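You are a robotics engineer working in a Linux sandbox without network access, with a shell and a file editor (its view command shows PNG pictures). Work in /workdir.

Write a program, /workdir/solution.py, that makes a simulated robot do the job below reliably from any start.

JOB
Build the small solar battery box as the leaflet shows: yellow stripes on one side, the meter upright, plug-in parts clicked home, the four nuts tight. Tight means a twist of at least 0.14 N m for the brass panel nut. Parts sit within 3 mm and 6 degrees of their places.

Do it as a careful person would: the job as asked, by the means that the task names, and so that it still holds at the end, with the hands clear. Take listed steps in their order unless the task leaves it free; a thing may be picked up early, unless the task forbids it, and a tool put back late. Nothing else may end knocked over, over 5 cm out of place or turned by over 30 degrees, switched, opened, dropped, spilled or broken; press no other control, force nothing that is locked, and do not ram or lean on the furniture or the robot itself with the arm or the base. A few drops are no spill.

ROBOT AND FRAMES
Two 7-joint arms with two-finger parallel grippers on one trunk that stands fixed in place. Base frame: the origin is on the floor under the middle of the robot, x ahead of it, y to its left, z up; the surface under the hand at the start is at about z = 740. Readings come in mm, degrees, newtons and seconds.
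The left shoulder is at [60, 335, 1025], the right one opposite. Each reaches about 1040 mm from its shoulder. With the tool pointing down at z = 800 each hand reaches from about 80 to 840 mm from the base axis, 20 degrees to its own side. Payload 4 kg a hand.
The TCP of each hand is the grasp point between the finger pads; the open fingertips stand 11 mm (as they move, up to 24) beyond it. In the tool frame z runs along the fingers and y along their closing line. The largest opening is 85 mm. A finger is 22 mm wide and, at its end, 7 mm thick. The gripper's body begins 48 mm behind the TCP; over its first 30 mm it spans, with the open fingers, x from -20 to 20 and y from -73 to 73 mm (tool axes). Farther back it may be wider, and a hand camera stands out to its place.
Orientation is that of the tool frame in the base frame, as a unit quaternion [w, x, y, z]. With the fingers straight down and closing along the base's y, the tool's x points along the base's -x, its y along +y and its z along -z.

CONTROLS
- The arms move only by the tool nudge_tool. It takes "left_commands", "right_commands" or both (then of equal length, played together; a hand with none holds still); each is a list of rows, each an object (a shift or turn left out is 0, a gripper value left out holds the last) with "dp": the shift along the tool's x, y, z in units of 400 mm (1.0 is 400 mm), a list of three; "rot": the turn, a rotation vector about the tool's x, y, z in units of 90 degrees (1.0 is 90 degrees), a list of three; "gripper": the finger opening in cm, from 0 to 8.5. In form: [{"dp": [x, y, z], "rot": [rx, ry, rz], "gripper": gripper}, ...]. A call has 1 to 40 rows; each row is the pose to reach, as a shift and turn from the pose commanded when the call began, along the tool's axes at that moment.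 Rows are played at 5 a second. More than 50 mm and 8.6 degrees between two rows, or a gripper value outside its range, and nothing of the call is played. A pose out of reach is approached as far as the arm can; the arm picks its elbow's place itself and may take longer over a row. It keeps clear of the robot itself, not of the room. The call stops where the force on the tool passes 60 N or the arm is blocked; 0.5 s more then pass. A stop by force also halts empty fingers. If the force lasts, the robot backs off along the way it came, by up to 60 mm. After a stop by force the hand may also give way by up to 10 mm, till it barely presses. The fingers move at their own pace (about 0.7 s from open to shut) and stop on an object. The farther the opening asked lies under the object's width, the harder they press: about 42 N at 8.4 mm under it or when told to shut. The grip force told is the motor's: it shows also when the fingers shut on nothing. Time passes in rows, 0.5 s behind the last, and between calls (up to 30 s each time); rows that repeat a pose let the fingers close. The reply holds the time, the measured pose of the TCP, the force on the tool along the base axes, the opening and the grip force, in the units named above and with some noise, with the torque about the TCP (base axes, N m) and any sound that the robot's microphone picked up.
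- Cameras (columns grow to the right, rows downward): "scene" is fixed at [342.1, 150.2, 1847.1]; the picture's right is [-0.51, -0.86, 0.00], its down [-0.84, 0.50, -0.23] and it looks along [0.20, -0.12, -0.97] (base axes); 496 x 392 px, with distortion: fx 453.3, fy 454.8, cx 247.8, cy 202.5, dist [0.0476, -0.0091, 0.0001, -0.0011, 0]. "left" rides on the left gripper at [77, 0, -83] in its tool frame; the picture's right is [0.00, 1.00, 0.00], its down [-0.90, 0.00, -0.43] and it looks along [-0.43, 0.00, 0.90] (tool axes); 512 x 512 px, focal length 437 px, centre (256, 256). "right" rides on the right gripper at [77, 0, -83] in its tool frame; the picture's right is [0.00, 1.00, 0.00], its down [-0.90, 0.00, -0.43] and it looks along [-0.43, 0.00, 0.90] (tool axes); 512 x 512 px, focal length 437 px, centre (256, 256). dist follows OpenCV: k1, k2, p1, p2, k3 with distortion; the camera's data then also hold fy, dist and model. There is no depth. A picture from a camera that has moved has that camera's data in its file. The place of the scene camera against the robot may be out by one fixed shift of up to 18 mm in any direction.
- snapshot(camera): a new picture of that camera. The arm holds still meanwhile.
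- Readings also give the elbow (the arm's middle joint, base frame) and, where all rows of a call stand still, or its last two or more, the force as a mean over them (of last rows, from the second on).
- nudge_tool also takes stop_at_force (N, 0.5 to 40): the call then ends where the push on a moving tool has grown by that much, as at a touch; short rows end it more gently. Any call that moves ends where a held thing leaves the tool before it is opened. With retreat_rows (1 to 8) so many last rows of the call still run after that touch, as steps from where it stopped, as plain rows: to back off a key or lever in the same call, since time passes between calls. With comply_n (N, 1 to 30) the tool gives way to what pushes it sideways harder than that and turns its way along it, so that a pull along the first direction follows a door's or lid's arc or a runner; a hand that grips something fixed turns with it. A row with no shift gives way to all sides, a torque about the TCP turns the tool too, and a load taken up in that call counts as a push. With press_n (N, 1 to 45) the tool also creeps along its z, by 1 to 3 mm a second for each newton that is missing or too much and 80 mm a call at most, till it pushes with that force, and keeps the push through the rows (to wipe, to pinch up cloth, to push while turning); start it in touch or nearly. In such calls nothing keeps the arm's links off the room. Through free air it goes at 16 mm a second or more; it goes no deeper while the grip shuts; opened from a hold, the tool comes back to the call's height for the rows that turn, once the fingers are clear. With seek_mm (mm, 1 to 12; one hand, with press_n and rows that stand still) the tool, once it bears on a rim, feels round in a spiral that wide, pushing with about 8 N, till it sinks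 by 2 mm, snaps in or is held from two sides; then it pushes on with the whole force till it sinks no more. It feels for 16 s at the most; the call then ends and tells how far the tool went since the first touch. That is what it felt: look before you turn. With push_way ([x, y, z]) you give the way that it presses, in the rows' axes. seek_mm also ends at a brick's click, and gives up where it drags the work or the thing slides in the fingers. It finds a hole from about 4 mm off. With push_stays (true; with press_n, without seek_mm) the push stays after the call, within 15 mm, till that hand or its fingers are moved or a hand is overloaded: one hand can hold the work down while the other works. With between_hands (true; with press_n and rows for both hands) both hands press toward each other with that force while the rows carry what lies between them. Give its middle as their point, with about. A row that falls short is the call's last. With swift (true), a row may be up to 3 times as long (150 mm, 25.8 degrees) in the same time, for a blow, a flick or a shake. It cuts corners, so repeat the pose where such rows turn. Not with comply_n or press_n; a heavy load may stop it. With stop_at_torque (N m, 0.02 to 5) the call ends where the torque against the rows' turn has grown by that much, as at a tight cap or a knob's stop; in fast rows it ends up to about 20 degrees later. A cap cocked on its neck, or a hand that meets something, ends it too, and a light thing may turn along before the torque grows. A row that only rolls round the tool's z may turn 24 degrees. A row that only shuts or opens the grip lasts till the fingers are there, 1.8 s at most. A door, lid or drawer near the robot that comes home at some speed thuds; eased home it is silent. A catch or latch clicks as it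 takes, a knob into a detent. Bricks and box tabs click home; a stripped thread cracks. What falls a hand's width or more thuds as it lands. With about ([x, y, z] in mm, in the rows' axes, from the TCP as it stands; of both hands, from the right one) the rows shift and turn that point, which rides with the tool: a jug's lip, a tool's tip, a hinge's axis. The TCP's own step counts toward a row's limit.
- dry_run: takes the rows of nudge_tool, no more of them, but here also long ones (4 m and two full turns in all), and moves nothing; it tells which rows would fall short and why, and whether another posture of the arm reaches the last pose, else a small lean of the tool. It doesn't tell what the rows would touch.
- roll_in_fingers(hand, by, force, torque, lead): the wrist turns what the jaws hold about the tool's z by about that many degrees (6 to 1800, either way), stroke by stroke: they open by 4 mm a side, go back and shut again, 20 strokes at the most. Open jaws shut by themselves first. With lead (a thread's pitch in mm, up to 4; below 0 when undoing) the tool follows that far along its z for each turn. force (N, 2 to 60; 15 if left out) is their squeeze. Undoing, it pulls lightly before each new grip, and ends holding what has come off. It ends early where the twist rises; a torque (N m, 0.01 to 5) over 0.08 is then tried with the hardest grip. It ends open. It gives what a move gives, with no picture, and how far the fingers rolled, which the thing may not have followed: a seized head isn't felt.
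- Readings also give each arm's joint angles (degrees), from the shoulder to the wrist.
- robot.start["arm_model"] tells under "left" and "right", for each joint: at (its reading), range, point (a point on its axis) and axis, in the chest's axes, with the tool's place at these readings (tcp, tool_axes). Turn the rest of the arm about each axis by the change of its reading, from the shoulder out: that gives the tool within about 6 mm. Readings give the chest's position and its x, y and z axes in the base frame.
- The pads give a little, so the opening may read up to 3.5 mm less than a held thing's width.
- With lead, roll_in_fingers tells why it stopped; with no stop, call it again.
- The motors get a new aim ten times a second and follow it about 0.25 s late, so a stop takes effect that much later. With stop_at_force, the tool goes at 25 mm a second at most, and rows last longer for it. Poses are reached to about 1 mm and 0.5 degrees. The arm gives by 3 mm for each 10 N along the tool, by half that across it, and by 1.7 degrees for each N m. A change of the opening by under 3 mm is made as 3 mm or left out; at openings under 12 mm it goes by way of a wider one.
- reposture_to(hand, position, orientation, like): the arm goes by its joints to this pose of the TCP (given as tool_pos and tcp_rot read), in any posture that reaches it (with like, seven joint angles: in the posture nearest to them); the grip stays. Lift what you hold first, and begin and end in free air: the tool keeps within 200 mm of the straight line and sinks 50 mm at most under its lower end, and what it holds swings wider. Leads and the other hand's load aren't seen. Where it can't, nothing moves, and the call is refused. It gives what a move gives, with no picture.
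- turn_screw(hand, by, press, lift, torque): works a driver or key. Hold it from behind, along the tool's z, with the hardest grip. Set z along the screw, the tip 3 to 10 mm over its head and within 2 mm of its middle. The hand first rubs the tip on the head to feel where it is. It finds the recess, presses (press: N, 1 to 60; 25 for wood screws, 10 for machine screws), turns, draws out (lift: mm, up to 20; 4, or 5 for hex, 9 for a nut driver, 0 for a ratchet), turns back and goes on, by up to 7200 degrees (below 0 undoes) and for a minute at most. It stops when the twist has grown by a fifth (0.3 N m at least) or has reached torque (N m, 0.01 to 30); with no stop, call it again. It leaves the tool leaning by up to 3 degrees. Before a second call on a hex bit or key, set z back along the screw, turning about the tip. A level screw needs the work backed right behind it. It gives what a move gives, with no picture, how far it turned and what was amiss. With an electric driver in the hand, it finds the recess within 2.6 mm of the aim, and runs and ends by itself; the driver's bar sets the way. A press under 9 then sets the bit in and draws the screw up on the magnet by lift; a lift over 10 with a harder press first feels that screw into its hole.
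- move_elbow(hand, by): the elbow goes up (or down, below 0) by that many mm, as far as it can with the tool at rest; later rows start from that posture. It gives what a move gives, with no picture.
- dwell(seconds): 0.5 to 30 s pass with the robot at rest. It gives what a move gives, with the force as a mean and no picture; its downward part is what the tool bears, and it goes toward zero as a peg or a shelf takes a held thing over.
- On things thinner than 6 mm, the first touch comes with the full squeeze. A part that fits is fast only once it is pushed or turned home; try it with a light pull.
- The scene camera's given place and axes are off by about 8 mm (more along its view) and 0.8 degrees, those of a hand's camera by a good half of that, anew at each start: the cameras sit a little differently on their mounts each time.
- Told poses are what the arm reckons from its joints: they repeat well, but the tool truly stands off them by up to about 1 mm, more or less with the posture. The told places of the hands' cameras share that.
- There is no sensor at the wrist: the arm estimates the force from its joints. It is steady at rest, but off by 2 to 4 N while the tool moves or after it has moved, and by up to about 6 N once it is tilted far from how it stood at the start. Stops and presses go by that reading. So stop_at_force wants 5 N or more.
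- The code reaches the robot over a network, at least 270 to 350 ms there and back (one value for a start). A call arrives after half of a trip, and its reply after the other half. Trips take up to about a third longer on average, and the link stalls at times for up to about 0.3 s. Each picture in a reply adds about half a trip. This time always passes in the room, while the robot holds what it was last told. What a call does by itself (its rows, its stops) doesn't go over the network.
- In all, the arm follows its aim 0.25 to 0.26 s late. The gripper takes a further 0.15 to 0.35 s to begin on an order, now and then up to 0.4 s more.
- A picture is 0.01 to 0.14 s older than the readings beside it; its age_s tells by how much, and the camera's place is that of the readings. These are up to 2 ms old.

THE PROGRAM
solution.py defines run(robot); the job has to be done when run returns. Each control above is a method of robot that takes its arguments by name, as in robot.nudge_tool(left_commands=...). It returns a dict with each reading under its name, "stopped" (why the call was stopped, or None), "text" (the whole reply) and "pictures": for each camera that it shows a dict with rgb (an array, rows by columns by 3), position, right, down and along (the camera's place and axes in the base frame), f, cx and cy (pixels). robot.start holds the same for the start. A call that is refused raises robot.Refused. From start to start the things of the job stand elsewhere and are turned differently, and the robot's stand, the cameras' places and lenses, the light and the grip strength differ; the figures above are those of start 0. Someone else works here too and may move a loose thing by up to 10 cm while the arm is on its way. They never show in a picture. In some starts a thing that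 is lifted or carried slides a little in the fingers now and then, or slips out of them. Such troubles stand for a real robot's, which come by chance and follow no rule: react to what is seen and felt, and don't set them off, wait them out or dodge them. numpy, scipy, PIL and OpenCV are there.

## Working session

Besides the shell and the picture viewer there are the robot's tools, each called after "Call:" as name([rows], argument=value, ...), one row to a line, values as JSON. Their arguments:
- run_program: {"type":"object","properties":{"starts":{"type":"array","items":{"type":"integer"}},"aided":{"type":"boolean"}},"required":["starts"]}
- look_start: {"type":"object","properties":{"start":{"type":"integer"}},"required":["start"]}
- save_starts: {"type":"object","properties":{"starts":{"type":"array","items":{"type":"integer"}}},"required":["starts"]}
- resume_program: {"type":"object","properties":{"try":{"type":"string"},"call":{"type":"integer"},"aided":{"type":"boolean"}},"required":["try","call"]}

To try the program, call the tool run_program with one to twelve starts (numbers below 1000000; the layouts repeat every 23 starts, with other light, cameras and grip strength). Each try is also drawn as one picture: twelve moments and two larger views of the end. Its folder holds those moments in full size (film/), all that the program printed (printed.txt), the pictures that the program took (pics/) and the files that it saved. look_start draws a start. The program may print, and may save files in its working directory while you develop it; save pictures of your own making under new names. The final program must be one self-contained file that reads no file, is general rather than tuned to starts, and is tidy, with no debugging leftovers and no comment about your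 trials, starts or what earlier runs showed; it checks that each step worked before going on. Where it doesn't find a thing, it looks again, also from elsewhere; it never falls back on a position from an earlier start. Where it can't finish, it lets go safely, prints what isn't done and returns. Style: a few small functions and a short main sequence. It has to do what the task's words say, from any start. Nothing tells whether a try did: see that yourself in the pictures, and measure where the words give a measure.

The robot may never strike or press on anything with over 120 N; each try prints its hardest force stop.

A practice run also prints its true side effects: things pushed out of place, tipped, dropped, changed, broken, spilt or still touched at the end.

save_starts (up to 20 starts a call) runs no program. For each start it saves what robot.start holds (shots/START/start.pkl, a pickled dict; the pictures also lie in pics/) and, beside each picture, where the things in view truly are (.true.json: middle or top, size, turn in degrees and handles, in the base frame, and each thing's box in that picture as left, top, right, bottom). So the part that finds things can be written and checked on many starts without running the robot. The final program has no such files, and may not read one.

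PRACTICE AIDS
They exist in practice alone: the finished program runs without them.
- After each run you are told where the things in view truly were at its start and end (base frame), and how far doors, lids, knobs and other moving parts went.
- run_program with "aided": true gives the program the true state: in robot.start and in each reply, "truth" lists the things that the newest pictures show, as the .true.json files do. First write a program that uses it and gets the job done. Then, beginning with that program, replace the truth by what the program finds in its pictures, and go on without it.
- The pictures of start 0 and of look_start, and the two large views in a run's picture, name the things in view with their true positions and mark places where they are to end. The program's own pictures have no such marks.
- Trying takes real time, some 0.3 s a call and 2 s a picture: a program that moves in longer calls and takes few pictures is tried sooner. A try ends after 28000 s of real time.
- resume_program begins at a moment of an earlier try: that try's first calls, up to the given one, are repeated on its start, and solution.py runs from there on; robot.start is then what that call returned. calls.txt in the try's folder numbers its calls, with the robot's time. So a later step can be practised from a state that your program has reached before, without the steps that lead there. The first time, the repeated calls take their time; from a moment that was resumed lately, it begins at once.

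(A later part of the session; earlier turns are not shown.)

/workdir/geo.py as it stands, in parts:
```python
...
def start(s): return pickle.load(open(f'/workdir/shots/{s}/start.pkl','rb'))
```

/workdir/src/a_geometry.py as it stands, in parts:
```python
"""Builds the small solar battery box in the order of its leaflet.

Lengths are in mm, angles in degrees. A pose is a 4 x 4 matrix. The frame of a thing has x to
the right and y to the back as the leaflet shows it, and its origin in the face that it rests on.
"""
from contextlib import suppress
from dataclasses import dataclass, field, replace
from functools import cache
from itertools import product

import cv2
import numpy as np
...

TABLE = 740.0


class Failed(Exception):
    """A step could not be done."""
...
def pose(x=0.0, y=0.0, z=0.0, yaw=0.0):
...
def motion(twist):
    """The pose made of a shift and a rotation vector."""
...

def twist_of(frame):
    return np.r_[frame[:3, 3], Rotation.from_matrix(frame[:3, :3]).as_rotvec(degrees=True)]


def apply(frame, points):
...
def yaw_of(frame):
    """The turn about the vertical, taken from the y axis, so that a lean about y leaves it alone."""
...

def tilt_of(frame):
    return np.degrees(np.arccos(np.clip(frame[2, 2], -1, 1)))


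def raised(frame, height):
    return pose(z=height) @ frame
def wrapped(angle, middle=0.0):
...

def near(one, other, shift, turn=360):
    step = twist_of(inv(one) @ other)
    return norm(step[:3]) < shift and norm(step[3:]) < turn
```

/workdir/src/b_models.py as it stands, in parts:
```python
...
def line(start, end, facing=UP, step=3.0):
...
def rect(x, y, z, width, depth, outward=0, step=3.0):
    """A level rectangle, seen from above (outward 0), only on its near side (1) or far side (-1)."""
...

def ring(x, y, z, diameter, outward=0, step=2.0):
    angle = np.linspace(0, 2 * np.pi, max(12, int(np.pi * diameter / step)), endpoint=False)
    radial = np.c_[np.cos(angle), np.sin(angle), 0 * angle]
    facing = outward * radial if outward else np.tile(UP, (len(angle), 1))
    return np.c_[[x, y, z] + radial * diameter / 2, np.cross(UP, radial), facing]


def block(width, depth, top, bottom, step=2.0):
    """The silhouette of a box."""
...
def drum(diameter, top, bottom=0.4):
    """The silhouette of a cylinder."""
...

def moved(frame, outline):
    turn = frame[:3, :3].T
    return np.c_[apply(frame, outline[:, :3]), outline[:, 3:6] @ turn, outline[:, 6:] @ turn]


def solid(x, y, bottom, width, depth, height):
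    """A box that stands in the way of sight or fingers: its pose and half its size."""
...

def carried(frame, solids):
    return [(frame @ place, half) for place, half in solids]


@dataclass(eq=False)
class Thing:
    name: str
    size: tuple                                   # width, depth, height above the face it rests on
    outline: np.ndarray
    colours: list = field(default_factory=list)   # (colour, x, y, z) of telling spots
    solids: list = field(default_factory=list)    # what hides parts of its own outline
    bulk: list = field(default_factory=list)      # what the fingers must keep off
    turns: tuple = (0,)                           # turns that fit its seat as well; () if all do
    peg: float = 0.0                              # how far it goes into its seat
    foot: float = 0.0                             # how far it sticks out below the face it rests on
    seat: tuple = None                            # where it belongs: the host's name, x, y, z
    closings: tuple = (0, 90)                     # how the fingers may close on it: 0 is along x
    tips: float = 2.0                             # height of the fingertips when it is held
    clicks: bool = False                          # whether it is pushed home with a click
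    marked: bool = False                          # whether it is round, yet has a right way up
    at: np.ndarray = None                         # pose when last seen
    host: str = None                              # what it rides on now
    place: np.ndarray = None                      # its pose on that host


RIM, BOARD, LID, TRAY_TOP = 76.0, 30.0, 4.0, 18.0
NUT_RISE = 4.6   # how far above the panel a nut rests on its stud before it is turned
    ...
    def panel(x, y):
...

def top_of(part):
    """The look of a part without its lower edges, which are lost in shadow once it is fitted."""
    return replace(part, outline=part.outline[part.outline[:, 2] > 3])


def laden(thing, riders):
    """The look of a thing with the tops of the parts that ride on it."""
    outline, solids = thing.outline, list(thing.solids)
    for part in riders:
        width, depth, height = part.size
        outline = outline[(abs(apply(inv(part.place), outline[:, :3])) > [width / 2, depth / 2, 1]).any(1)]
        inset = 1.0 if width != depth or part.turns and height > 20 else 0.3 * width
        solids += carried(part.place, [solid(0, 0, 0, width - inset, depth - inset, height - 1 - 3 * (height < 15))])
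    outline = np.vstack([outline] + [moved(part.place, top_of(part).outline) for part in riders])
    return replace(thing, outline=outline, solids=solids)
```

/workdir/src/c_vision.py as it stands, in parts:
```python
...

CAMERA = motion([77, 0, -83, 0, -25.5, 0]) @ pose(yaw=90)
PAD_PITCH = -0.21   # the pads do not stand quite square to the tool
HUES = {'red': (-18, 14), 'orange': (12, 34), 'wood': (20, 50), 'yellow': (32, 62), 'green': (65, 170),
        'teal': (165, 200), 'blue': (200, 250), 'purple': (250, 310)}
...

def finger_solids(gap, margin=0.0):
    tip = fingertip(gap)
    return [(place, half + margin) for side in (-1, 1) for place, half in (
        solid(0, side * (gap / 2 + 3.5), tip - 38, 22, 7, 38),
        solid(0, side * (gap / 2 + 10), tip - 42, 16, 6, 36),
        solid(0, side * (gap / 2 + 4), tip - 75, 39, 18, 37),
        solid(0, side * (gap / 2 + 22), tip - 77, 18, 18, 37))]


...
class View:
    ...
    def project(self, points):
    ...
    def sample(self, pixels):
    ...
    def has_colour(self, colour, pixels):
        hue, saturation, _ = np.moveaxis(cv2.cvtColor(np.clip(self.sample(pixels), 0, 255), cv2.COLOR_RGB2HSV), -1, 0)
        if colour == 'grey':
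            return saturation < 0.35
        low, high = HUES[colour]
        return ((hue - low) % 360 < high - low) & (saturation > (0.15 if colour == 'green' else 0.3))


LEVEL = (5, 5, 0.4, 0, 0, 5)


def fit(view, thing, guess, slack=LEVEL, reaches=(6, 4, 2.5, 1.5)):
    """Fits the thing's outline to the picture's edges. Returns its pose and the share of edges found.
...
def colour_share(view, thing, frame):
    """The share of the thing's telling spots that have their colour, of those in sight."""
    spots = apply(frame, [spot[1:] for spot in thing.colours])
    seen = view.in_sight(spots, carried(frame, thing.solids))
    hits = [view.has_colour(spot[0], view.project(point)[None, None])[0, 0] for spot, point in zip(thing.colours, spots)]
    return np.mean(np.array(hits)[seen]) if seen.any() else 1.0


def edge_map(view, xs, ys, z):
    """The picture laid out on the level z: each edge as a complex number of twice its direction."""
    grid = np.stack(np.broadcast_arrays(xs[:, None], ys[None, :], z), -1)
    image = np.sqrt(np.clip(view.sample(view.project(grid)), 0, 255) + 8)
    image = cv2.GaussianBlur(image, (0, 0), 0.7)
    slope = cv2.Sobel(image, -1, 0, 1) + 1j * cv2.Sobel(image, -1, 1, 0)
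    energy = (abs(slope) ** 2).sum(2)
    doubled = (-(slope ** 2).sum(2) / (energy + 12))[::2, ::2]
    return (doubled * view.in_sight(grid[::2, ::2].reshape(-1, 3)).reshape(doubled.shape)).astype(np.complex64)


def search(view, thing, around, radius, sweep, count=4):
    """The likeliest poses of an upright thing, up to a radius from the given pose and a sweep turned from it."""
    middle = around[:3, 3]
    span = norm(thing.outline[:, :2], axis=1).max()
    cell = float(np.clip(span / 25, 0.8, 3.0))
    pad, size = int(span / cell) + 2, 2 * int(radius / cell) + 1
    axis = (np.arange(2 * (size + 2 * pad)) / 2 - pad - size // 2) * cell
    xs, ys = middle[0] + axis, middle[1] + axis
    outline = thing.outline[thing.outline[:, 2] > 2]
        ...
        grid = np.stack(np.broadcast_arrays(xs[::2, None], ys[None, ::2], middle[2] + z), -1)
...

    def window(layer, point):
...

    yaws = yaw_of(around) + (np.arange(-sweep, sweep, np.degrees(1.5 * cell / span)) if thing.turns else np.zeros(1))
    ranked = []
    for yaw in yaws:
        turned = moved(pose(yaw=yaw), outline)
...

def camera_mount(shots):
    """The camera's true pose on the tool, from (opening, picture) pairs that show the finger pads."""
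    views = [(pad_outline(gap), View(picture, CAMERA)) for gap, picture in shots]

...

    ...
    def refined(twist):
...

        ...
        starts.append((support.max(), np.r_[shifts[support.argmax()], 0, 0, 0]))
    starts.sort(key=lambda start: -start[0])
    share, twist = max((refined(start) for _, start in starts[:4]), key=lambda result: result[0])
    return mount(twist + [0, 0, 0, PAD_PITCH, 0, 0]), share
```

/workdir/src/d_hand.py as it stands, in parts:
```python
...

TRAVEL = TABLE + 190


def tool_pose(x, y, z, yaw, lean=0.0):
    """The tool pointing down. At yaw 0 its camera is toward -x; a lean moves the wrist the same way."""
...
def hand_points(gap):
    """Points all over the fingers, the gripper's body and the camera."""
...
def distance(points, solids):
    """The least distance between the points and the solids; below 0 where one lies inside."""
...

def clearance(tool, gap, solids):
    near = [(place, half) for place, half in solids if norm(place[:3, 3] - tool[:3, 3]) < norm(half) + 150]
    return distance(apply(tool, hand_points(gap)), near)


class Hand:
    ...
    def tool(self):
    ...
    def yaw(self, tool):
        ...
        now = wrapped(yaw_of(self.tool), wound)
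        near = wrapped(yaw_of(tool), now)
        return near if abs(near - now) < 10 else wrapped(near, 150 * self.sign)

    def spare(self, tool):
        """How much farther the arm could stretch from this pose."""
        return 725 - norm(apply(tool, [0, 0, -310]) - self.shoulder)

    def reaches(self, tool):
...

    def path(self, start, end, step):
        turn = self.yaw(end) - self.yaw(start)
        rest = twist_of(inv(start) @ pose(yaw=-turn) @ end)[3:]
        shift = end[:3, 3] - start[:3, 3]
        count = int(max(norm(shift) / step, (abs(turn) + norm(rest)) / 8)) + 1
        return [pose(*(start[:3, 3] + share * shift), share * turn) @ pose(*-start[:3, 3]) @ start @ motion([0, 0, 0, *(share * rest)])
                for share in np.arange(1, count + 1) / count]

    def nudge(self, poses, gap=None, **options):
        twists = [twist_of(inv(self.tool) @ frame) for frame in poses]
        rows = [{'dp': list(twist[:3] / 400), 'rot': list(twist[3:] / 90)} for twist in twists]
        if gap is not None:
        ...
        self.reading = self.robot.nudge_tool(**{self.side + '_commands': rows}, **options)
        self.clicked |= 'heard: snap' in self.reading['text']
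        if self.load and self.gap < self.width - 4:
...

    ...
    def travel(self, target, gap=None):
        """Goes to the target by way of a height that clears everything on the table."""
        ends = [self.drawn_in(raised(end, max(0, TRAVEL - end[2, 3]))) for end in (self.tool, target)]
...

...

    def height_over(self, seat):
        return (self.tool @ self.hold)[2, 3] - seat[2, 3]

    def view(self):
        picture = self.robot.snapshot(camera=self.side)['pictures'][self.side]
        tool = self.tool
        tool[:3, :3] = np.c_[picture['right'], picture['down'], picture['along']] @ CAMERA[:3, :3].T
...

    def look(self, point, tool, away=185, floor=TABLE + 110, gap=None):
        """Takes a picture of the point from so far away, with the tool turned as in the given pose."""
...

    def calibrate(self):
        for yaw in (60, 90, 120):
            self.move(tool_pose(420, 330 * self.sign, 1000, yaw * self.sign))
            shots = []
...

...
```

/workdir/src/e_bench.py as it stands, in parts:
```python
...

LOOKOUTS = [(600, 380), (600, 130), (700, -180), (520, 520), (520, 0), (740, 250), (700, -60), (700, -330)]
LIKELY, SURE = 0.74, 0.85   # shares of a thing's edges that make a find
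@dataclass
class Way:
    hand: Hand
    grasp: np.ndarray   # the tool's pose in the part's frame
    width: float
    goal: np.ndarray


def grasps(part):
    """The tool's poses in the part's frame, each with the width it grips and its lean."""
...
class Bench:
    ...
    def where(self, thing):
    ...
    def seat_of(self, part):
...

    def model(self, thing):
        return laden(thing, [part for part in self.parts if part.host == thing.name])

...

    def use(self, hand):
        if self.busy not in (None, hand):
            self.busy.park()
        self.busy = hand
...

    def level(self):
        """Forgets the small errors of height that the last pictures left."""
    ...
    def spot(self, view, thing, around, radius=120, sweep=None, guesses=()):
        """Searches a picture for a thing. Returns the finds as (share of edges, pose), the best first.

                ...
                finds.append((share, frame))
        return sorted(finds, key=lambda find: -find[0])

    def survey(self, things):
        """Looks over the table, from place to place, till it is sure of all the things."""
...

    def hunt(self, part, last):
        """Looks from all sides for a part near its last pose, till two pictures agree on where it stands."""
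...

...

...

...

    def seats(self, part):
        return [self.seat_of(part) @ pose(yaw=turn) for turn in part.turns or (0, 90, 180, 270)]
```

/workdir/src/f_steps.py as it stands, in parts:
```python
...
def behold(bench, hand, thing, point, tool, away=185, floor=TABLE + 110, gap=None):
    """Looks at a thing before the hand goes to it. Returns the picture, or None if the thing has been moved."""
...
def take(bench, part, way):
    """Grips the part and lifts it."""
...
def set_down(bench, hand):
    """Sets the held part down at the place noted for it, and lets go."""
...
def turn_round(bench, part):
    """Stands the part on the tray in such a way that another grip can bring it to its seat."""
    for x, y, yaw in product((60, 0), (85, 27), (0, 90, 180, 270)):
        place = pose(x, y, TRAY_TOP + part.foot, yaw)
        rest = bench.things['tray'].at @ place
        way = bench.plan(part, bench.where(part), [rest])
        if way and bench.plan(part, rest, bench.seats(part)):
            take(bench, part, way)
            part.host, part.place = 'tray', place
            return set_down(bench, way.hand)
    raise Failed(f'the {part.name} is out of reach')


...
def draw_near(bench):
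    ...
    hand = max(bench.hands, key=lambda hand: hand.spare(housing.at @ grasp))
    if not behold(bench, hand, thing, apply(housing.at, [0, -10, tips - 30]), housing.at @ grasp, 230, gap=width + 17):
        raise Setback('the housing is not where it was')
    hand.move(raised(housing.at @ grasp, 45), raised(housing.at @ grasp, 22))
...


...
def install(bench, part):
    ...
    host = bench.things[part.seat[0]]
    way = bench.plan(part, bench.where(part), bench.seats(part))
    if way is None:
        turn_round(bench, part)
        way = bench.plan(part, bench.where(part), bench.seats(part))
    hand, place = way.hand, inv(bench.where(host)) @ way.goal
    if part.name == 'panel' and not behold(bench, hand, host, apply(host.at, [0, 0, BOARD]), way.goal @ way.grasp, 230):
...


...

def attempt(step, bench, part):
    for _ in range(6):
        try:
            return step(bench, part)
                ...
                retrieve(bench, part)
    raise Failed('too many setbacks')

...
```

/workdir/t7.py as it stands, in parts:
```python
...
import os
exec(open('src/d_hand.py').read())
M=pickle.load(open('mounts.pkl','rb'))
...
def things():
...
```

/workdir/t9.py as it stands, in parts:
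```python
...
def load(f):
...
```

```bash
cd /workdir && cat runs/*/log.txt | grep -oE "heard: [^|]*" | sort | uniq -c; python3 - <<'E'
def sub(f,a,b):
    s=open(f).read(); assert s.count(a)==1,(f,a,s.count(a)); open(f,'w').write(s.replace(a,b))
A,B,C,D,Eb,F=['src/'+n for n in ('a_geometry.py','b_models.py','c_vision.py','d_hand.py','e_bench.py','f_steps.py')]
# ---- geometry
sub(A,'''"""Builds the small solar battery box in the order of its leaflet.

''','''"""Builds the small solar battery box in the order of its leaflet.

The hand cameras are first calibrated on the finger pads. Things are then found by fitting their outlines
to the edges in a picture, anew before each grip and each insertion.

''')
sub(A,'''def twist_of(frame):
''','''def twist_of(frame):
    """The shift and the rotation vector of a pose."""
''')
sub(A,'''def tilt_of(frame):
    return np.degrees(np.arccos(np.clip(frame[2, 2], -1, 1)))


''','')
sub(A,'''def near(one, other, shift, turn=360):
''','''def near(one, other, shift, turn=360):
    """Whether two poses differ by less than this shift and this turn."""
''')
s=open(B).read()
a=s.index("RIM, BOARD, LID, TRAY_TOP ="); b=s.index("def top_of(part)")
s=s[:a]+'''RIM, BOARD, TRAY_TOP = 76.0, 30.0, 18.0   # heights of the housing's rim, its circuit board and the tray
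LID = 4.0                                 # thickness of the panel
NUT_RISE = 4.6                            # how far above the panel a nut rests on its stud before it is turned
NUT_PITCH = 0.8
STUDS = [(-97, 57), (97, -57), (97, 57), (-97, -57)]


def housing_model():
    marks = [(31, -6, 5.2, 19.2), (31, -43, 5.2, 19.2), (40, -6, 2, 15), (40, -43, 2, 15),
             (60, 36, 30.6, 6.6), (83, -14, 14.6, 10.6)]
    outline = [rect(0, 0, RIM - 0.8, 219.5, 139.5, -1, step=7), line((22, -64, BOARD), (22, 64, BOARD), step=6)]
    outline += [rect(x, y, BOARD, width, depth, step=2) for x, y, width, depth in marks]
    outline += [rect(x, -35.3, 56.2, 12.6, 12.6) for x in (-76, -4)]
    colours = [('green', x, y, BOARD) for x in (50, 70) for y in (-30, 10, 55)] + [('red', -76, -39, 56)]
    solids = [solid(0, y, 0, 219, 2, RIM - 2) for y in (-68, 68)]
    solids += [solid(x, 0, 0, 2, 139, RIM - 2) for x in (-108, 108)]
    solids += [solid(x, y, 0, 17, 17, RIM - 2) for x, y in STUDS]
    bulk = [solid(0, 0, 0, 220, 140, 4), solid(65, 0, 0, 86, 134, BOARD)]
    bulk += [solid(0, y, 0, 220, 3, RIM) for y in (-68.5, 68.5)]
    bulk += [solid(x, 0, 0, 3, 140, RIM) for x in (-108.5, 108.5)]
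    bulk += [solid(x, y, 0, *size) for x, y in STUDS for size in ((17, 17, RIM), (5, 5, RIM + 14))]
    bulk += [solid(x, -35, 0, 13, 13, 56) for x in (-76, -4)]
    return Thing('housing', (220, 140, RIM), np.vstack(outline), colours, solids, bulk)


def tray_model():
    """The wooden tray that holds the small parts. Its origin lies under the middle of the row of nuts."""
    bores = [(-85, 173, 29.5), (-15, 173, 29.5), (10, 114, 17.2), (64, 114, 17.2), (118, 114, 17.2), (-30, 54, 11.2)]
    slots = [(52, 173, 14.3, 20.3), (110, 173, 15.3, 11.3), (-70, 110, 31.2, 7.2)]
    outline = [rect(10, 88, TRAY_TOP, 260, 224, step=8)]
    outline += [ring(x, y, TRAY_TOP, diameter, step=5) for x, y, diameter in bores]
    outline += [rect(x, y, TRAY_TOP, width, depth, step=5) for x, y, width, depth in slots]
    colours = [('wood', x, y, TRAY_TOP) for x in (-60, 60) for y in (25, 145)]
    return Thing('tray', (260, 224, TRAY_TOP), np.vstack(outline), colours, bulk=[solid(10, 88, 0, 260, 224, TRAY_TOP)])


def panel_model():
    """The top panel. Its size is that of its handle, by which it is gripped."""
    labels = [(-42, 18, 30), (3, 18, 30), (46, 19, 20), (66, -10, 26), (94, -10, 18),
              (-40, -19, 38), (16, -20, 34), (54, -21, 34)]
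    bores = [(-42, 44, 28.6), (46, 44, 28.6), (66, 4, 10.6), (93, 4, 10.6),
             (-40, -40, 16.6), (16, -40, 16.6), (54, -40, 16.6)] + [(x, y, 6) for x, y in STUDS]
    outline = [rect(0, -63, LID + 0.1, 160.2, 7.2, step=5), rect(0, 0, LID - 0.2, 219.6, 139.6, -1, step=10),
               rect(3, 44, LID, 13.6, 19.6)]
    outline += [rect(x, y, LID + 0.1, width + 0.2, 7.2) for x, y, width in labels]
    outline += [ring(x, y, LID, diameter, step=4) for x, y, diameter in bores]
    colours = [('yellow', x, -63, LID) for x in (-60, 0, 60)] + [('green', x, 30, LID) for x in (-80, 80)]
    bulk = [solid(0, 0, 0, 220, 140, LID), solid(0, 0, LID, 82, 13, 30)]
    return Thing('panel', (82, 13, 34), np.vstack(outline), colours, [solid(0, 0, LID, 83, 14, 30)], bulk,
                 peg=14, seat=('housing', 0, 0, RIM), closings=(90,), tips=10)


def battery_model():
    outline = [block(96, 42, 51.5, 0.5, step=4)] + [rect(x, -12, 52, 18, 16.6, step=2) for x in (-36, 36)]
    colours = [('red', x, -8, 52) for x in (-41, -36, -31)] + [('grey', x, 8, 52) for x in (-30, 0, 30)]
    return Thing('battery', (97, 43, 52), np.vstack(outline), colours, bulk=[solid(0, 0, 0, 97, 43, 52)],
                 peg=8, seat=('housing', -40, 16.5, 5), closings=(90,), tips=31)


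def link_model(name, colour, x):
    plus, minus = [(0, 6.4, 1.8), (0, 1.8, 6.4)], [(2.7, 6.8, 3.4)]
    outline = [block(13.8, 53.9, 15, 0.3)]
    outline += [rect(0, y, 15.2, width, depth, step=1.5) for y, width, depth in (plus if colour == 'red' else minus)]
    colours = [(colour, 0, y, 15) for y in (-22, -10, 10, 22)]
    return Thing(name, (14, 54, 15), np.vstack(outline), colours, bulk=[solid(0, 0, 0, 14, 54, 15)],
                 turns=(0, 180), peg=6, seat=('housing', x, -15.5, 57), tips=3, clicks=True)


def nut_model(number, stock, stud):
    outline = np.vstack([ring(0, 0, 13.9, 18.6), ring(0, 0, 13.9, 5)])
    colours = [('yellow', side, 0, 14) for side in (-6, 6)]
    return Thing(f'nut {number}', (20, 20, 14), outline, colours, bulk=[solid(0, 0, 0, 20, 20, 14)], turns=(), peg=5.5,
                 seat=('panel', *stud, LID + NUT_RISE), tips=3, host='tray', place=pose(stock, 0, TRAY_TOP))


def insert_model(name, colour, size, outline, peg, stock, seat, **traits):
    """A plug-in part that waits at its stock place in the tray."""
    colours = [(colour, side * size[0] / 3, 0, size[2]) for side in (-1, 1)]
    return Thing(name, size, np.vstack(outline), colours, bulk=[solid(0, 0, 0, *size)], peg=peg, foot=peg,
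                 seat=seat, clicks=True, host='tray', place=pose(*stock, TRAY_TOP), **traits)


def board_parts():
    def on_board(name, colour, size, outline, peg, stock, seat, **traits):
        return insert_model(name, colour, size, [outline], peg, stock, ('housing', *seat, BOARD), **traits)

    fuse = (6, 19, 17.5), block(5.4, 18.6, 17.4, 1, step=1.5), 7
    return [
        on_board('relay', 'grey', (24, 24, 25), block(23.7, 23.7, 24.7, 1.5), 8, (110, 173), (83, -14), tips=8),
        on_board('controller', 'blue', (50, 24, 28), block(49.4, 23.4, 27.5, 1), 8, (-70, 110), (60, 36), tips=11),
        on_board('orange fuse', 'orange', *fuse, (-90, 54), (40, -43), turns=(0, 180), closings=(0,), tips=6),
        on_board('purple fuse', 'purple', *fuse, (30, 54), (40, -6), turns=(0, 180), closings=(0,), tips=6)]


def panel_parts():
    def on_panel(name, colour, size, outline, stock, seat, **traits):
        return insert_model(name, colour, size, outline, 12, stock, ('panel', *seat, LID), **traits)

    dial = ring(0, 0, 11, 31.3)
    meter = [drum(36.6, 9.8), dial[dial[:, 1] > -4], line((-14, -5, 11), (14, -5, 11), step=1.5)]
    usb = [drum(34.2, 11.3)] + [rect(0, y, 11.6, 13.6, 4.4, step=1.5) for y in (-4.9, 4.9)]
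    jack, socket = drum(21.7, 11), ring(0, 0, 12.3, 10.2, step=1.2)
    lamp = [drum(13.5, 9.3), ring(0, 0, 12.9, 8.9, -1)]
    return [
        on_panel('usb socket', 'teal', (35, 35, 11), usb, (-15, 173), (46, 44), marked=True),
        on_panel('rocker', 'red', (17, 24, 14), [block(16.4, 23.4, 9.6, 0.4)], (52, 173), (3, 44)),
        on_panel('meter', 'grey', (37, 37, 11), meter, (-85, 173), (-42, 44), marked=True),
        on_panel('white jack', 'grey', (22, 22, 12), [jack], (10, 114), (54, -40), turns=()),
        on_panel('black jack', 'grey', (22, 22, 12), [jack, socket], (118, 114), (16, -40), turns=()),
        on_panel('yellow jack', 'yellow', (22, 22, 12), [jack, socket], (64, 114), (-40, -40), turns=()),
        on_panel('blue lamp', 'blue', (13, 13, 14), lamp, (-30, 54), (93, 4), turns=()),
        on_panel('green lamp', 'green', (13, 13, 14), lamp, (90, 54), (66, 4), turns=())]


def kit():
    """All parts of the box, in the order of the leaflet."""
    links = [link_model('black link', 'grey', -4), link_model('red link', 'red', -76)]
    nuts = [nut_model(*nut) for nut in zip((1, 2, 3, 4), (-90, 90, 30, -30), STUDS)]
    return [battery_model(), *links, *board_parts(), panel_model(), *nuts, *panel_parts()]


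'''+s[b:]
open(B,'w').write(s)
sub(B,'''        inset = 1.0 if width != depth or part.turns and height > 20 else 0.3 * width
''','''        boxy = width != depth or part.turns and height > 20
        inset = 1.0 if boxy else 0.3 * width
''')
sub(B,'''def moved(frame, outline):
''','''def moved(frame, outline):
    """An outline, brought to a pose."""
''')
sub(B,'''def carried(frame, solids):
''','''def carried(frame, solids):
    """Solids, brought to a pose."""
''')
sub(B,'''def ring(x, y, z, diameter, outward=0, step=2.0):
''','''def ring(x, y, z, diameter, outward=0, step=2.0):
    """A level circle; outward is as for a rectangle."""
''')
sub(B,'''class Thing:
''','''class Thing:
    """The housing, the tray or a part: how it looks, how it is handled, and where it is."""

''')
sub(B,'''    host: str = None                              # what it rides on now''','''    host: str = None                              # what it rides on now, if anything''')
# ---- vision
sub(C,'''CAMERA = motion([77, 0, -83, 0, -25.5, 0]) @ pose(yaw=90)
PAD_PITCH = -0.21   # the pads do not stand quite square to the tool
''','''CAMERA = motion([77, 0, -83, 0, -25.5, 0]) @ pose(yaw=90)   # a hand camera's nominal pose on the tool
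PAD_PITCH = -0.21                                           # the pads do not stand quite square to the tool
LEVEL = (5, 5, 0.4, 0, 0, 5)                                # the slack of a thing that stands on a known level
''')
sub(C,'''LEVEL = (5, 5, 0.4, 0, 0, 5)


''','')
sub(C,'''def finger_solids(gap, margin=0.0):
''','''def finger_solids(gap, margin=0.0):
    """Both fingers with their links, in the tool's frame."""
''')
sub(C,'''        hue, saturation, _ = np.moveaxis(cv2.cvtColor(np.clip(self.sample(pixels), 0, 255), cv2.COLOR_RGB2HSV), -1, 0)
''','''        hue, saturation, _ = cv2.split(cv2.cvtColor(np.clip(self.sample(pixels), 0, 255), cv2.COLOR_RGB2HSV))
''')
sub(C,'''    hits = [view.has_colour(spot[0], view.project(point)[None, None])[0, 0] for spot, point in zip(thing.colours, spots)]
''','''    hits = [view.has_colour(spot[0], pixel[None, None])[0, 0] for spot, pixel in zip(thing.colours, view.project(spots))]
'''.replace("[0, 0] for","[0, 0]\n            for"))
sub(C,'''def edge_map(view, xs, ys, z):
    """The picture laid out on the level z: each edge as a complex number of twice its direction."""
    grid = np.stack(np.broadcast_arrays(xs[:, None], ys[None, :], z), -1)
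''','''def level_grid(xs, ys, z):
    return np.stack(np.broadcast_arrays(xs[:, None], ys[None, :], z), -1)


def edge_map(view, grid):
    """The edges at every second point of a grid, each as a complex number of twice its direction."""
''')
s=open(C).read()
a=s.index("def search(view"); b=s.index("def camera_mount(")
s=s[:a]+'''def distinct(frames, shift, count):
    """The first few poses that differ from all before them."""
    kept = []
    for frame in frames:
        if len(kept) < count and not any(near(frame, other, shift, 20) for other in kept):
            kept.append(frame)
    return kept


def search(view, thing, around, radius, sweep, count=4):
    """The likeliest poses of an upright thing, up to a radius away from the given pose and a sweep turned from it."""
    span, base = norm(thing.outline[:, :2], axis=1).max(), around[2, 3]
    cell = float(np.clip(span / 25, 0.8, 3.0))
    pad, size = int(span / cell) + 2, 2 * int(radius / cell) + 1
    xs, ys = around[:2, 3:] + (np.arange(2 * (size + 2 * pad)) / 2 - pad - size // 2) * cell
    outline = thing.outline[thing.outline[:, 2] > 2]
    outline = outline[::1 + len(outline) // 160]
    levels = np.round(outline[:, 2] / 3) * 3
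    maps = {z: edge_map(view, level_grid(xs, ys, base + z)) for z in set(levels)}
    tints = {(colour, z): view.has_colour(colour, view.project(level_grid(xs[::2], ys[::2], base + z))).astype('f')
             for colour, _, _, z in thing.colours}

    def window(layer, point):
        i, j = np.round(point[:2] / cell).astype(int) + pad
        return layer[i:i + size, j:j + size]

    def scores(turn):
        edges = sum(window(maps[z], row) * np.complex64((row[3] - 1j * row[4]) ** 2)
                    for z, row in zip(levels, moved(turn, outline)))
        tint = sum(window(tints[spot[0], spot[3]], apply(turn, spot[1:])) for spot in thing.colours)
        return edges.real * (0.25 + tint / len(thing.colours))

    ranked = []
    for yaw in yaw_of(around) + np.arange(-sweep, sweep, np.degrees(1.5 * cell / span) if thing.turns else 360):
        score = scores(pose(yaw=yaw))
        for _ in range(1 if thing.turns else count):
            i, j = np.unravel_index(score.argmax(), score.shape)
            ranked.append((score[i, j], pose(xs[2 * (i + pad)], ys[2 * (j + pad)], base, yaw)))
            score[max(i - 4, 0):i + 5, max(j - 4, 0):j + 5] = 0
    return distinct([frame for _, frame in sorted(ranked, key=MERIT, reverse=True)], 3 * cell, count)


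'''.replace('''yaw_of(around) + np.arange(-sweep, sweep, np.degrees(1.5 * cell / span) if thing.turns else 360):''','''yaw_of(around) + turns:''').replace('''    ranked = []
''','''    ranked, turns = [], np.arange(-sweep, sweep, np.degrees(1.5 * cell / span)) if thing.turns else np.zeros(1)
''')+s[b:]
s=s.replace('''    starts.sort(key=lambda start: -start[0])
    share, twist = max((refined(start) for _, start in starts[:4]), key=lambda result: result[0])''','''    share, twist = max((refined(start) for _, start in sorted(starts, key=MERIT, reverse=True)[:4]), key=MERIT)''')
s=s.replace('''    """The camera's true pose on the tool, from (opening, picture) pairs that show the finger pads."""''','''    """The camera's true pose on the tool and the share of pad edges found, from (opening, picture) pairs."""''')
open(C,'w').write(s)
sub(A,"from itertools import product\n","from itertools import product\nfrom operator import itemgetter\n")
sub(A,"TABLE = 740.0\n","TABLE = 740.0\nMERIT = itemgetter(0)   # sorts (merit, candidate) pairs\n")
# ---- hand
sub(D,"TRAVEL = TABLE + 190\n","TRAVEL = TABLE + 190   # a height of the TCP at which a load clears everything on the table\nWRIST = (0, 0, -310)   # the middle of the wrist in the tool's frame\n")
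s=open(D).read().replace("[0, 0, -310]","WRIST");open(D,'w').write(s)
sub(D,'''def clearance(tool, gap, solids):
    near = [(place, half) for place, half in solids if norm(place[:3, 3] - tool[:3, 3]) < norm(half) + 150]
    return distance(apply(tool, hand_points(gap)), near)''','''def clearance(tool, gap, solids):
    """The room between the hand and the solids."""
    close = [(place, half) for place, half in solids if near(place, tool, norm(half) + 150)]
    return distance(apply(tool, hand_points(gap)), close)''')
sub(D,'''        near = wrapped(yaw_of(tool), now)
        return near if abs(near - now) < 10 else wrapped(near, 150 * self.sign)''','''        nearest = wrapped(yaw_of(tool), now)
        return nearest if abs(nearest - now) < 10 else wrapped(nearest, 150 * self.sign)''')
sub(D,'''    def path(self, start, end, step):
''','''    def path(self, start, end, step):
        """Poses along a straight line, turning the way round that the wrist allows."""
''')
sub(D,'''        return [pose(*(start[:3, 3] + share * shift), share * turn) @ pose(*-start[:3, 3]) @ start @ motion([0, 0, 0, *(share * rest)])
                for share in np.arange(1, count + 1) / count]''','''        axes = pose(*-start[:3, 3]) @ start
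        return [pose(*(start[:3, 3] + share * shift), share * turn) @ axes @ motion([0, 0, 0, *(share * rest)])
                for share in np.arange(1, count + 1) / count]''')
sub(D,'''    def nudge(self, poses, gap=None, **options):
''','''    def nudge(self, poses, gap=None, **options):
        """Plays the poses, listening for a click and minding the load. Returns False if something stopped it."""
''')
sub(D,'''        self.clicked |= 'heard: snap' in self.reading['text']''','''        self.clicked |= bool(re.search('heard:.*snap', self.reading['text']))''')
sub(A,"from contextlib import suppress\n","import re\nfrom contextlib import suppress\n")
sub(D,'''        """Goes to the target by way of a height that clears everything on the table."""''','''        """Goes to the target, by way of the travel height if it is far off."""''')
sub(D,'''    def height_over(self, seat):
''','''    def height_over(self, seat):
        """How high the load is above its seat."""
''')
sub(D,'''    def view(self):
''','''    def view(self):
        """Takes a picture from where the hand is."""
''')
sub(D,'''    def calibrate(self):
''','''    def calibrate(self):
        """Measures how the camera sits on the tool; the hand turns to another background if need be."""
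''')
# ---- bench
sub(Eb,'''class Way:
''','''class Way:
    """How a part is to be brought to a goal."""

''')
sub(Eb,'''    def model(self, thing):''','''    def seats(self, part):
        """The poses in which the part may end."""
        return [self.seat_of(part) @ pose(yaw=turn) for turn in part.turns or (0, 90, 180, 270)]

    def obstacles(self, part):
        others = [thing for thing in self.things.values() if thing is not part]
        return [box for thing in others for box in carried(self.where(thing), thing.bulk)]

    def model(self, thing):''')
s=open(Eb).read()
a=s.index("    def hunt(self"); 
s=s[:a]+'''    def standing(self, view, part, around, radius):
        """The finds of a part in which it stands on a broad surface or sits in one of its sockets."""
        solids = [solid(0, 0, 0, 3000, 3000, TABLE), *self.obstacles(part)]
        levels = {round(place[2, 3] + half[2] + part.foot) for place, half in solids if min(half[:2]) > 20}
        sockets = [self.where(part), self.seat_of(part)]

        def held_up(frame):
            on_foot = abs(distance(apply(frame, [[0, 0, 2 - part.foot]]), solids) - 2) < 1
            return on_foot or any(near(frame, socket, 3) for socket in sockets)

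        view.solids += solids
        return [(share, frame) for level in levels
                for share, frame in self.spot(view, part, raised(around, level - around[2, 3]), radius, guesses=sockets)
                if share > 0.6 and held_up(frame)]

    def hunt(self, part, last):
        """Looks from all sides for a part near its last pose, till two pictures agree on where it stands."""
        self.level()
        hand, earlier = self.use(self.hands[int(last[1, 3] < 0)]), []
        for (away, radius), yaw in product(((230, 110), (320, 170)), (180, 90, 12, 270)):
            view = hand.look(np.r_[last[:2, 3], TABLE + 40], tool_pose(0, 0, 0, yaw * hand.sign), away, TRAVEL, 85)
            finds = self.standing(view, part, last, radius)
            agreed = [(one[0] + other[0], one[1]) for one, other in product(finds, earlier) if near(one[1], other[1], 3)]
            if agreed:
                part.host, part.at = None, max(agreed, key=MERIT)[1]
                return True
            earlier += finds
        return False

    def find_again(self, thing):
        """Searches for a thing that has left its place."""
        loose = thing.seat and thing.host != thing.seat[0]
        if not (loose and self.hunt(thing, self.where(thing))):
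            self.survey([self.things['tray'] if thing.host == 'tray' else thing])

    def ways(self, part, start, goals):
        """The ways within reach, each with a cost for its lean, its width, a change of hands and the wrist's turn."""
        for hand, goal, (grasp, width, lean) in product(self.hands, goals, grasps(part)):
            ends = start @ grasp, goal @ grasp
            if all(hand.reaches(raised(end, lift)) for end in ends for lift in (0, 40)):
                wound = sum(abs(hand.yaw(end) - 160 * hand.sign) for end in ends)
                yield abs(lean) + width / 10 + 3 * (hand is not self.busy) + wound / 90, Way(hand, grasp, width, goal)

    def plan(self, part, start, goals):
        """The best way to bring a part from its start to one of the goals with one grip, or None."""
        best, least, solids = None, np.inf, self.obstacles(part)
        for cost, way in sorted(self.ways(part, start, goals), key=MERIT):
            if cost >= least:
                break
            room = min(clearance(start @ way.grasp, way.width + 10, solids),
                       clearance(way.goal @ way.grasp, way.width + 4, solids))
            cost += 4 * max(0, 1.5 - room)
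            if room > -0.5 and cost < least:
                best, least = way, cost
        return best
'''
s=s.replace("""            agreed = [(one[0] + other[0], one[1]) for one, other in product(finds, earlier) if near(one[1], other[1], 3)]
""","""            agreed = [(share + other_share, frame) for (share, frame), (other_share, other) in product(finds, earlier)
                      if near(frame, other, 3)]
""")
s=s.replace("sorted(finds, key=lambda find: -find[0])","sorted(finds, key=MERIT, reverse=True)")
s=s.replace('''    def use(self, hand):
''','''    def use(self, hand):
        """Makes room for a hand by parking the other one."""
''')
s=s.replace("LOOKOUTS = [(600, 380), (600, 130), (700, -180), (520, 520), (520, 0), (740, 250), (700, -60), (700, -330)]","LOOKOUTS = [(600, 380), (600, 130), (700, -180), (520, 520), (520, 0), (740, 250), (700, -60), (700, -330)]")
s=s.replace("LOOKOUTS =","# The table is surveyed by overlapping pictures of these spots.\nLOOKOUTS =")
open(Eb,'w').write(s)
# ---- steps
sub(F,'''    """Stands the part on the tray in such a way that another grip can bring it to its seat."""
    for x, y, yaw in product((60, 0), (85, 27), (0, 90, 180, 270)):
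        place = pose(x, y, TRAY_TOP + part.foot, yaw)
        rest = bench.things['tray'].at @ place
        way = bench.plan(part, bench.where(part), [rest])
        if way and bench.plan(part, rest, bench.seats(part)):
            take(bench, part, way)
            part.host, part.place = 'tray', place
            return set_down(bench, way.hand)
''','''    """Stands the part on a free spot of the tray. Returns the way from there to its seat."""
    for x, y, yaw in product((60, 0), (85, 27), (0, 90, 180, 270)):
        place = pose(x, y, TRAY_TOP + part.foot, yaw)
        rest = bench.things['tray'].at @ place
        free = distance(apply(rest, part.outline[:, :3]), bench.obstacles(part)) > 0
        way = free and bench.plan(part, bench.where(part), [rest])
        onward = way and bench.plan(part, rest, bench.seats(part))
        if onward:
            take(bench, part, way)
            part.host, part.place = 'tray', place
            set_down(bench, way.hand)
            return onward
''')
sub(F,'''    way = bench.plan(part, bench.where(part), bench.seats(part))
    if way is None:
        turn_round(bench, part)
        way = bench.plan(part, bench.where(part), bench.seats(part))
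    hand, place''','''    way = bench.plan(part, bench.where(part), bench.seats(part)) or turn_round(bench, part)
    hand, place''')
sub(F,'''    if not behold(bench, hand, thing, apply(housing.at, [0, -10, tips - 30]), housing.at @ grasp, 230, gap=width + 17):
''','''    middle = apply(housing.at, [0, -10, tips - 30])
    if not behold(bench, hand, thing, middle, housing.at @ grasp, 230, gap=width + 17):
''')
sub(F,'''def attempt(step, bench, part):
''','''def attempt(step, bench, part):
    """Repeats a step for as long as it only meets setbacks, six times at most."""
''')
sub(F,"raise Failed('too many setbacks')","raise Failed(f'too many setbacks with the {part.name}')")
E
cat >> dbg.py <<'E'
def tilt_of(frame): return np.degrees(np.arccos(np.clip(frame[2, 2], -1, 1)))
E
./build.sh; awk 'length>120{print FILENAME":"FNR": "length}' solution.py; wc -l solution.py; sed -n '/the steps/,$p' solution.py
```

```text
    132 heard: snap
      5 heard: snap 
      1 heard: snap'] [ 0.04  0.49  0.4  -0.1   0.13  0.1 ]
      1 heard: snap'] [ 0.16  0.08 -0.11  3.63  0.56  0.04]
      1 heard: snap'] [ 0.23 -0.04 -0.    0.01  0.11  0.15]
      1 heard: snap'] [ 0.26  1.71 -0.9   0.23 -0.02 -0.02]
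      1 heard: snap'] [ 0.32  0.59  0.    0.23 -0.1   0.31]
      1 heard: snap'] [ 0.37  0.49 -0.6   0.46 -0.04  0.27]
      1 heard: snap'] [ 0.55  0.28 -0.1   0.24  0.09  0.04]
      1 heard: snap'] [ 7.61 -1.58 -0.1  -0.22 -0.63 -1.5 ]
      1 heard: snap'] [-0.09  0.12 -0.1  -0.09 -0.07 -0.18]
      1 heard: snap'] [-0.19  0.11  0.6   0.28 -0.26 -0.17]
      1 heard: snap'] [-0.3   1.23  0.5  -0.09  0.24  0.04]
      1 heard: snap'] [-0.84  0.29 -0.6   0.16 -0.02  0.16]
      8 heard: thud
      2 heard: thud 
solution.py:1009: 121
1139 solution.py
# ---------------------------------------------------------------- the steps

def behold(bench, hand, thing, point, tool, away=185, floor=TABLE + 110, gap=None):
    """Looks at a thing before the hand goes to it. Returns the picture, or None if the thing has been moved."""
    before = bench.where(thing)
    for farther in (0, 45):
        view = bench.use(hand).look(point, tool, away + farther, floor + farther, gap)
        if bench.see(view, thing):
            break
    else:
        bench.find_again(thing)
        view = bench.use(hand).look(point, tool, away, floor, gap)
    return view if near(before, bench.where(thing), 12, 8 if thing.turns else 360) else None


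def take(bench, part, way):
    """Grips the part and lifts it."""
    hand, start = way.hand, bench.where(part)
    if not behold(bench, hand, part, apply(start, [0, 0, part.size[2]]), start @ way.grasp, gap=way.width + 12):
        raise Setback(f'the {part.name} is not where it was')
    target = bench.where(part) @ way.grasp
    hand.move(raised(target, part.size[2] + 15), raised(target, part.size[2] - part.tips + 6))
    if hand.move(target, stop_at_force=10) or hand.tool[2, 3] < target[2, 3] + 2:
        hand.grip(0)
    if abs(hand.gap - way.width) > 3:
        hand.let_go(way.width + 12)
        raise Setback(f'the fingers missed the {part.name}')
    hold = pose(*apply(inv(hand.tool), target[:3, 3]) * [1, 0, 1]) @ inv(way.grasp)
    if not part.host:   # the fingers may have pushed it
        frame, share = fit(hand.view(), part, hand.tool @ hold, (3, 3, 0, 0, 0, 3))
        hold = inv(hand.tool) @ frame if share > 0.55 else hold
    hand.load, hand.hold, hand.width = part, hold, way.width
    hand.move(raised(hand.tool, 16), step=8)


def allow_for_slide(hand, view):
    """Measures how far the held part has slid down or turned in the fingers."""
    part, held = hand.load, hand.tool @ hand.hold
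    view.solids = carried(hand.tool, finger_solids(hand.gap, 1.2))
    fits = [fit(view, part, raised(held, -slide), (0.15, 0.15, 3, 0.3, 0.3, 0.3)) for slide in (0, 3, 6, 9)]
    frame, share = max(fits, key=lambda result: result[1])
    if share > 0.55 and held[2, 3] - frame[2, 3] > 2:
        held = frame
    hand.hold = inv(hand.tool) @ held @ pose(yaw=turn_of(view, part, held) if part.marked else 0)


def lower(hand, seat):
    """Lowers the held part toward its seat till it bears on something."""
    target = seat @ inv(hand.hold)
    hand.move(hand.drawn_in(raised(target, hand.tool[2, 3] - target[2, 3] - 10)))
    if hand.move(raised(target, hand.load.peg + 6), stop_at_force=12):
        hand.move(raised(target, -2), step=4, stop_at_force=7)


def push_home(hand, seat):
    """Pushes the held part into its seat, feeling for it if need be. Returns whether it went home."""
    part, hand.clicked = hand.load, False
    force = 25 if part.clicks else 10
    lower(hand, seat)
    if part.marked or hand.height_over(seat) > 4:
        allow_for_slide(hand, hand.view())
    askew = yaw_of(inv(hand.tool @ hand.hold) @ seat)
    if part.marked and abs(askew) > 1.5 and not hand.clicked:
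        hand.move(hand.tool @ hand.hold @ pose(yaw=askew) @ inv(hand.hold))
    if hand.height_over(seat) < part.peg + 5:
        hand.press(force, rows=6)
        if not hand.clicked and hand.height_over(seat) > part.peg - 3:
            hand.press(force, seek_mm=4)
        if part.clicks and not hand.clicked and abs(hand.height_over(seat)) < part.peg:
            hand.press(38, rows=6)
    return hand.clicked if part.clicks else -4 < hand.height_over(seat) < 2.5


def put(bench, hand, place):
    """Carries the held part to its place on its host and pushes it home. Returns whether that worked."""
    host = bench.things[hand.load.seat[0]]
    seat = bench.where(host) @ place
    tool, floor = seat @ inv(hand.hold), TABLE + 135 + inv(hand.hold)[2, 3]
    if hand.spare(tool) < -8:
        return False
    if hand.load.name == 'panel':   # it hides its host from the camera
        view = hand.look(seat[:3, 3], tool, floor=floor)
    else:
        view = behold(bench, hand, host, seat[:3, 3], tool, floor=floor)
    if not view:
        return False
    allow_for_slide(hand, view)
    if push_home(hand, bench.where(host) @ place):
        return True
    hand.move(raised(hand.tool, 44))
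    return False


def set_down(bench, hand):
    """Sets the held part down at the place noted for it, and lets go."""
    rest = bench.where(hand.load)
    bench.use(hand).travel(hand.drawn_in(raised(rest @ inv(hand.hold), 50)))
    lower(hand, rest)
    hand.let_go(hand.width + 5)


def turn_round(bench, part):
    """Stands the part on a free spot of the tray. Returns the way from there to its seat."""
    for x, y, yaw in product((60, 0), (85, 27), (0, 90, 180, 270)):
        place = pose(x, y, TRAY_TOP + part.foot, yaw)
        rest = bench.things['tray'].at @ place
        free = distance(apply(rest, part.outline[:, :3]), bench.obstacles(part)) > 0
        way = free and bench.plan(part, bench.where(part), [rest])
        onward = way and bench.plan(part, rest, bench.seats(part))
        if onward:
            take(bench, part, way)
            part.host, part.place = 'tray', place
            set_down(bench, way.hand)
            return onward
    raise Failed(f'the {part.name} is out of reach')


def choose_berth(bench):
    """A place for the housing, clear of other things, where the hands reach all of it."""
    housing = bench.things['housing']
    others = [box for thing in bench.things.values() if not thing.host and thing is not housing
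              for box in carried(thing.at, thing.bulk)]
    foot = rect(0, 0, 2, *housing.size[:2], step=10)[:, :3]

    def cost(shift):
        stops = [housing.at @ pose(*(share * np.array(shift))) for share in (0.25, 0.5, 0.75, 1)]
        rooms = [distance(apply(stop, foot), others) for stop in stops]
        return norm(shift) / 2 + max(0, stops[-1][0, 3] - 560) + 20 * max(0, 3 - min(rooms)) + 3 * max(0, 22 - rooms[-1])

    return housing.at @ pose(*min(product(range(-60, 61, 6), range(-90, 1, 6)), key=cost))


def draw_near(bench):
    """Slides the housing to its berth: by its front wall, or by the panel's handle once that is on."""
    housing, panel = bench.things['housing'], bench.things['panel']
    if bench.berth is None or near(housing.at, bench.berth, 20, 12):
        return
    thing, y, tips, width = (panel, 0, RIM + 20, 13) if panel.host else (housing, -68.5, RIM - 16, 3)
    grasp = tool_pose(0, y, tips + fingertip(width), 180)
    hand = max(bench.hands, key=lambda hand: hand.spare(housing.at @ grasp))
    middle = apply(housing.at, [0, -10, tips - 30])
    if not behold(bench, hand, thing, middle, housing.at @ grasp, 230, gap=width + 17):
        raise Setback('the housing is not where it was')
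    hand.move(raised(housing.at @ grasp, 45), raised(housing.at @ grasp, 22))
    if hand.move(housing.at @ grasp, stop_at_force=10):
        hand.grip(0)
    held = -1 < hand.gap - width < 4
    if held:
        hand.move(bench.berth @ grasp, step=8)
        housing.at = bench.berth.copy()
    hand.let_go(width + 17)
    if not held:
        raise Setback('the fingers missed the housing')


def seated(bench, hand, part):
    """Whether a picture shows the part in its place."""
    for away in (185, 230):
        view = hand.look(apply(bench.where(part), [0, 0, part.size[2]]), hand.tool, away, gap=60)
        bench.see(view, part if part.name == 'panel' else bench.things[part.host])
        frame, share = fit(view, top_of(part), bench.where(part), (1, 1, 3, 0, 0, 2))
        if share > 0.6 and near(frame, bench.where(part), 3):
            return True
    return False


def install(bench, part):
    """Brings a part to its seat. A part that clicks has to be heard going home, the others are looked at."""
    draw_near(bench)
    host = bench.things[part.seat[0]]
    way = bench.plan(part, bench.where(part), bench.seats(part)) or turn_round(bench, part)
    hand, place = way.hand, inv(bench.where(host)) @ way.goal
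    if part.name == 'panel' and not behold(bench, hand, host, apply(host.at, [0, 0, BOARD]), way.goal @ way.grasp, 230):
        raise Setback('the housing is not where it was')
    take(bench, part, way)
    if not any(put(bench, hand, place) for _ in range(3)):
        set_down(bench, hand)
        raise Setback(f'the {part.name} did not go home')
    part.host, part.place = host.name, place
    hand.let_go(way.width + 5)
    if part.name in ('battery', 'panel') and not seated(bench, hand, part):
        part.at, part.host = bench.where(part), None
        raise Setback(f'the {part.name} does not sit right')


def tighten(bench, nut):
    """Runs a nut down its stud, and twists it till a fresh grip no longer turns it."""
    def grasp(yaw):
        return tool_pose(*apply(bench.where(panel), [*nut.seat[1:3], LID + 5 + fingertip(20)]), yaw)

    draw_near(bench)
    panel = bench.things['panel']
    hand = max(bench.hands, key=lambda hand: min(hand.spare(grasp(180)), 20) + (hand is bench.busy))
    if not behold(bench, hand, panel, bench.where(nut)[:3, 3], grasp(180), gap=32):
        raise Setback('the box is not where it was')
    hand.move(raised(grasp(180), 34), raised(grasp(180), 20))
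    tight = False
    for twist in (0.2, 0.2, 0.2, 0.2, 0.16, 0.16):
        if hand.gap < 26 or not hand.move(grasp(yaw_of(hand.tool)), stop_at_force=10):
            break
        tight = hand.roll(1800, twist) and hand.reading['fingers rolled'] < 60
        if tight:
            hand.roll(120, 0.35)   # a last pull, about as hard as the fingers can hold
            break
    hand.let_go(30)
    nut.place[2, 3] = LID
    if not (tight and seated(bench, hand, nut)):
        raise Setback(f'{nut.name} is not tight')


def retrieve(bench, part):
    """Finds a part that has fallen out of the fingers."""
    hand = bench.busy
    last = hand.tool @ hand.hold
    hand.park()
    if not bench.hunt(part, pose(*last[:3, 3], yaw_of(last))):
        raise Failed(f'the {part.name} fell, and does not stand upright anywhere in sight')


def attempt(step, bench, part):
    """Repeats a step for as long as it only meets setbacks, six times at most."""
    for _ in range(6):
        try:
            return step(bench, part)
        except Setback as setback:
            print(f'{setback}; trying again')
            if isinstance(setback, Slip):
                retrieve(bench, part)
    raise Failed(f'too many setbacks with the {part.name}')


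def withdraw(bench):
    """Puts down whatever is still held, and takes the hands away."""
    for hand in bench.hands:
        if hand.load:
            with suppress(Setback):
                set_down(bench, hand)
    bench.busy.park()


def run(robot):
    bench = Bench(robot)
    left_to_do = list(bench.parts)
    try:
        for hand in reversed(bench.hands):
            bench.use(hand).calibrate()
        bench.survey([thing for thing in bench.things.values() if not thing.host])
        for part in bench.parts:
            if part.name == 'relay':
                bench.berth = choose_berth(bench)
            attempt(install, bench, part)
            if part.name.startswith('nut'):
                attempt(tighten, bench, part)
            left_to_do.remove(part)
        print('The battery box is built.')
    except (Failed, robot.Refused) as failure:
        print(f'Stopped: {failure}. Not done: {", ".join(part.name for part in left_to_do)}.')
    withdraw(bench)
```

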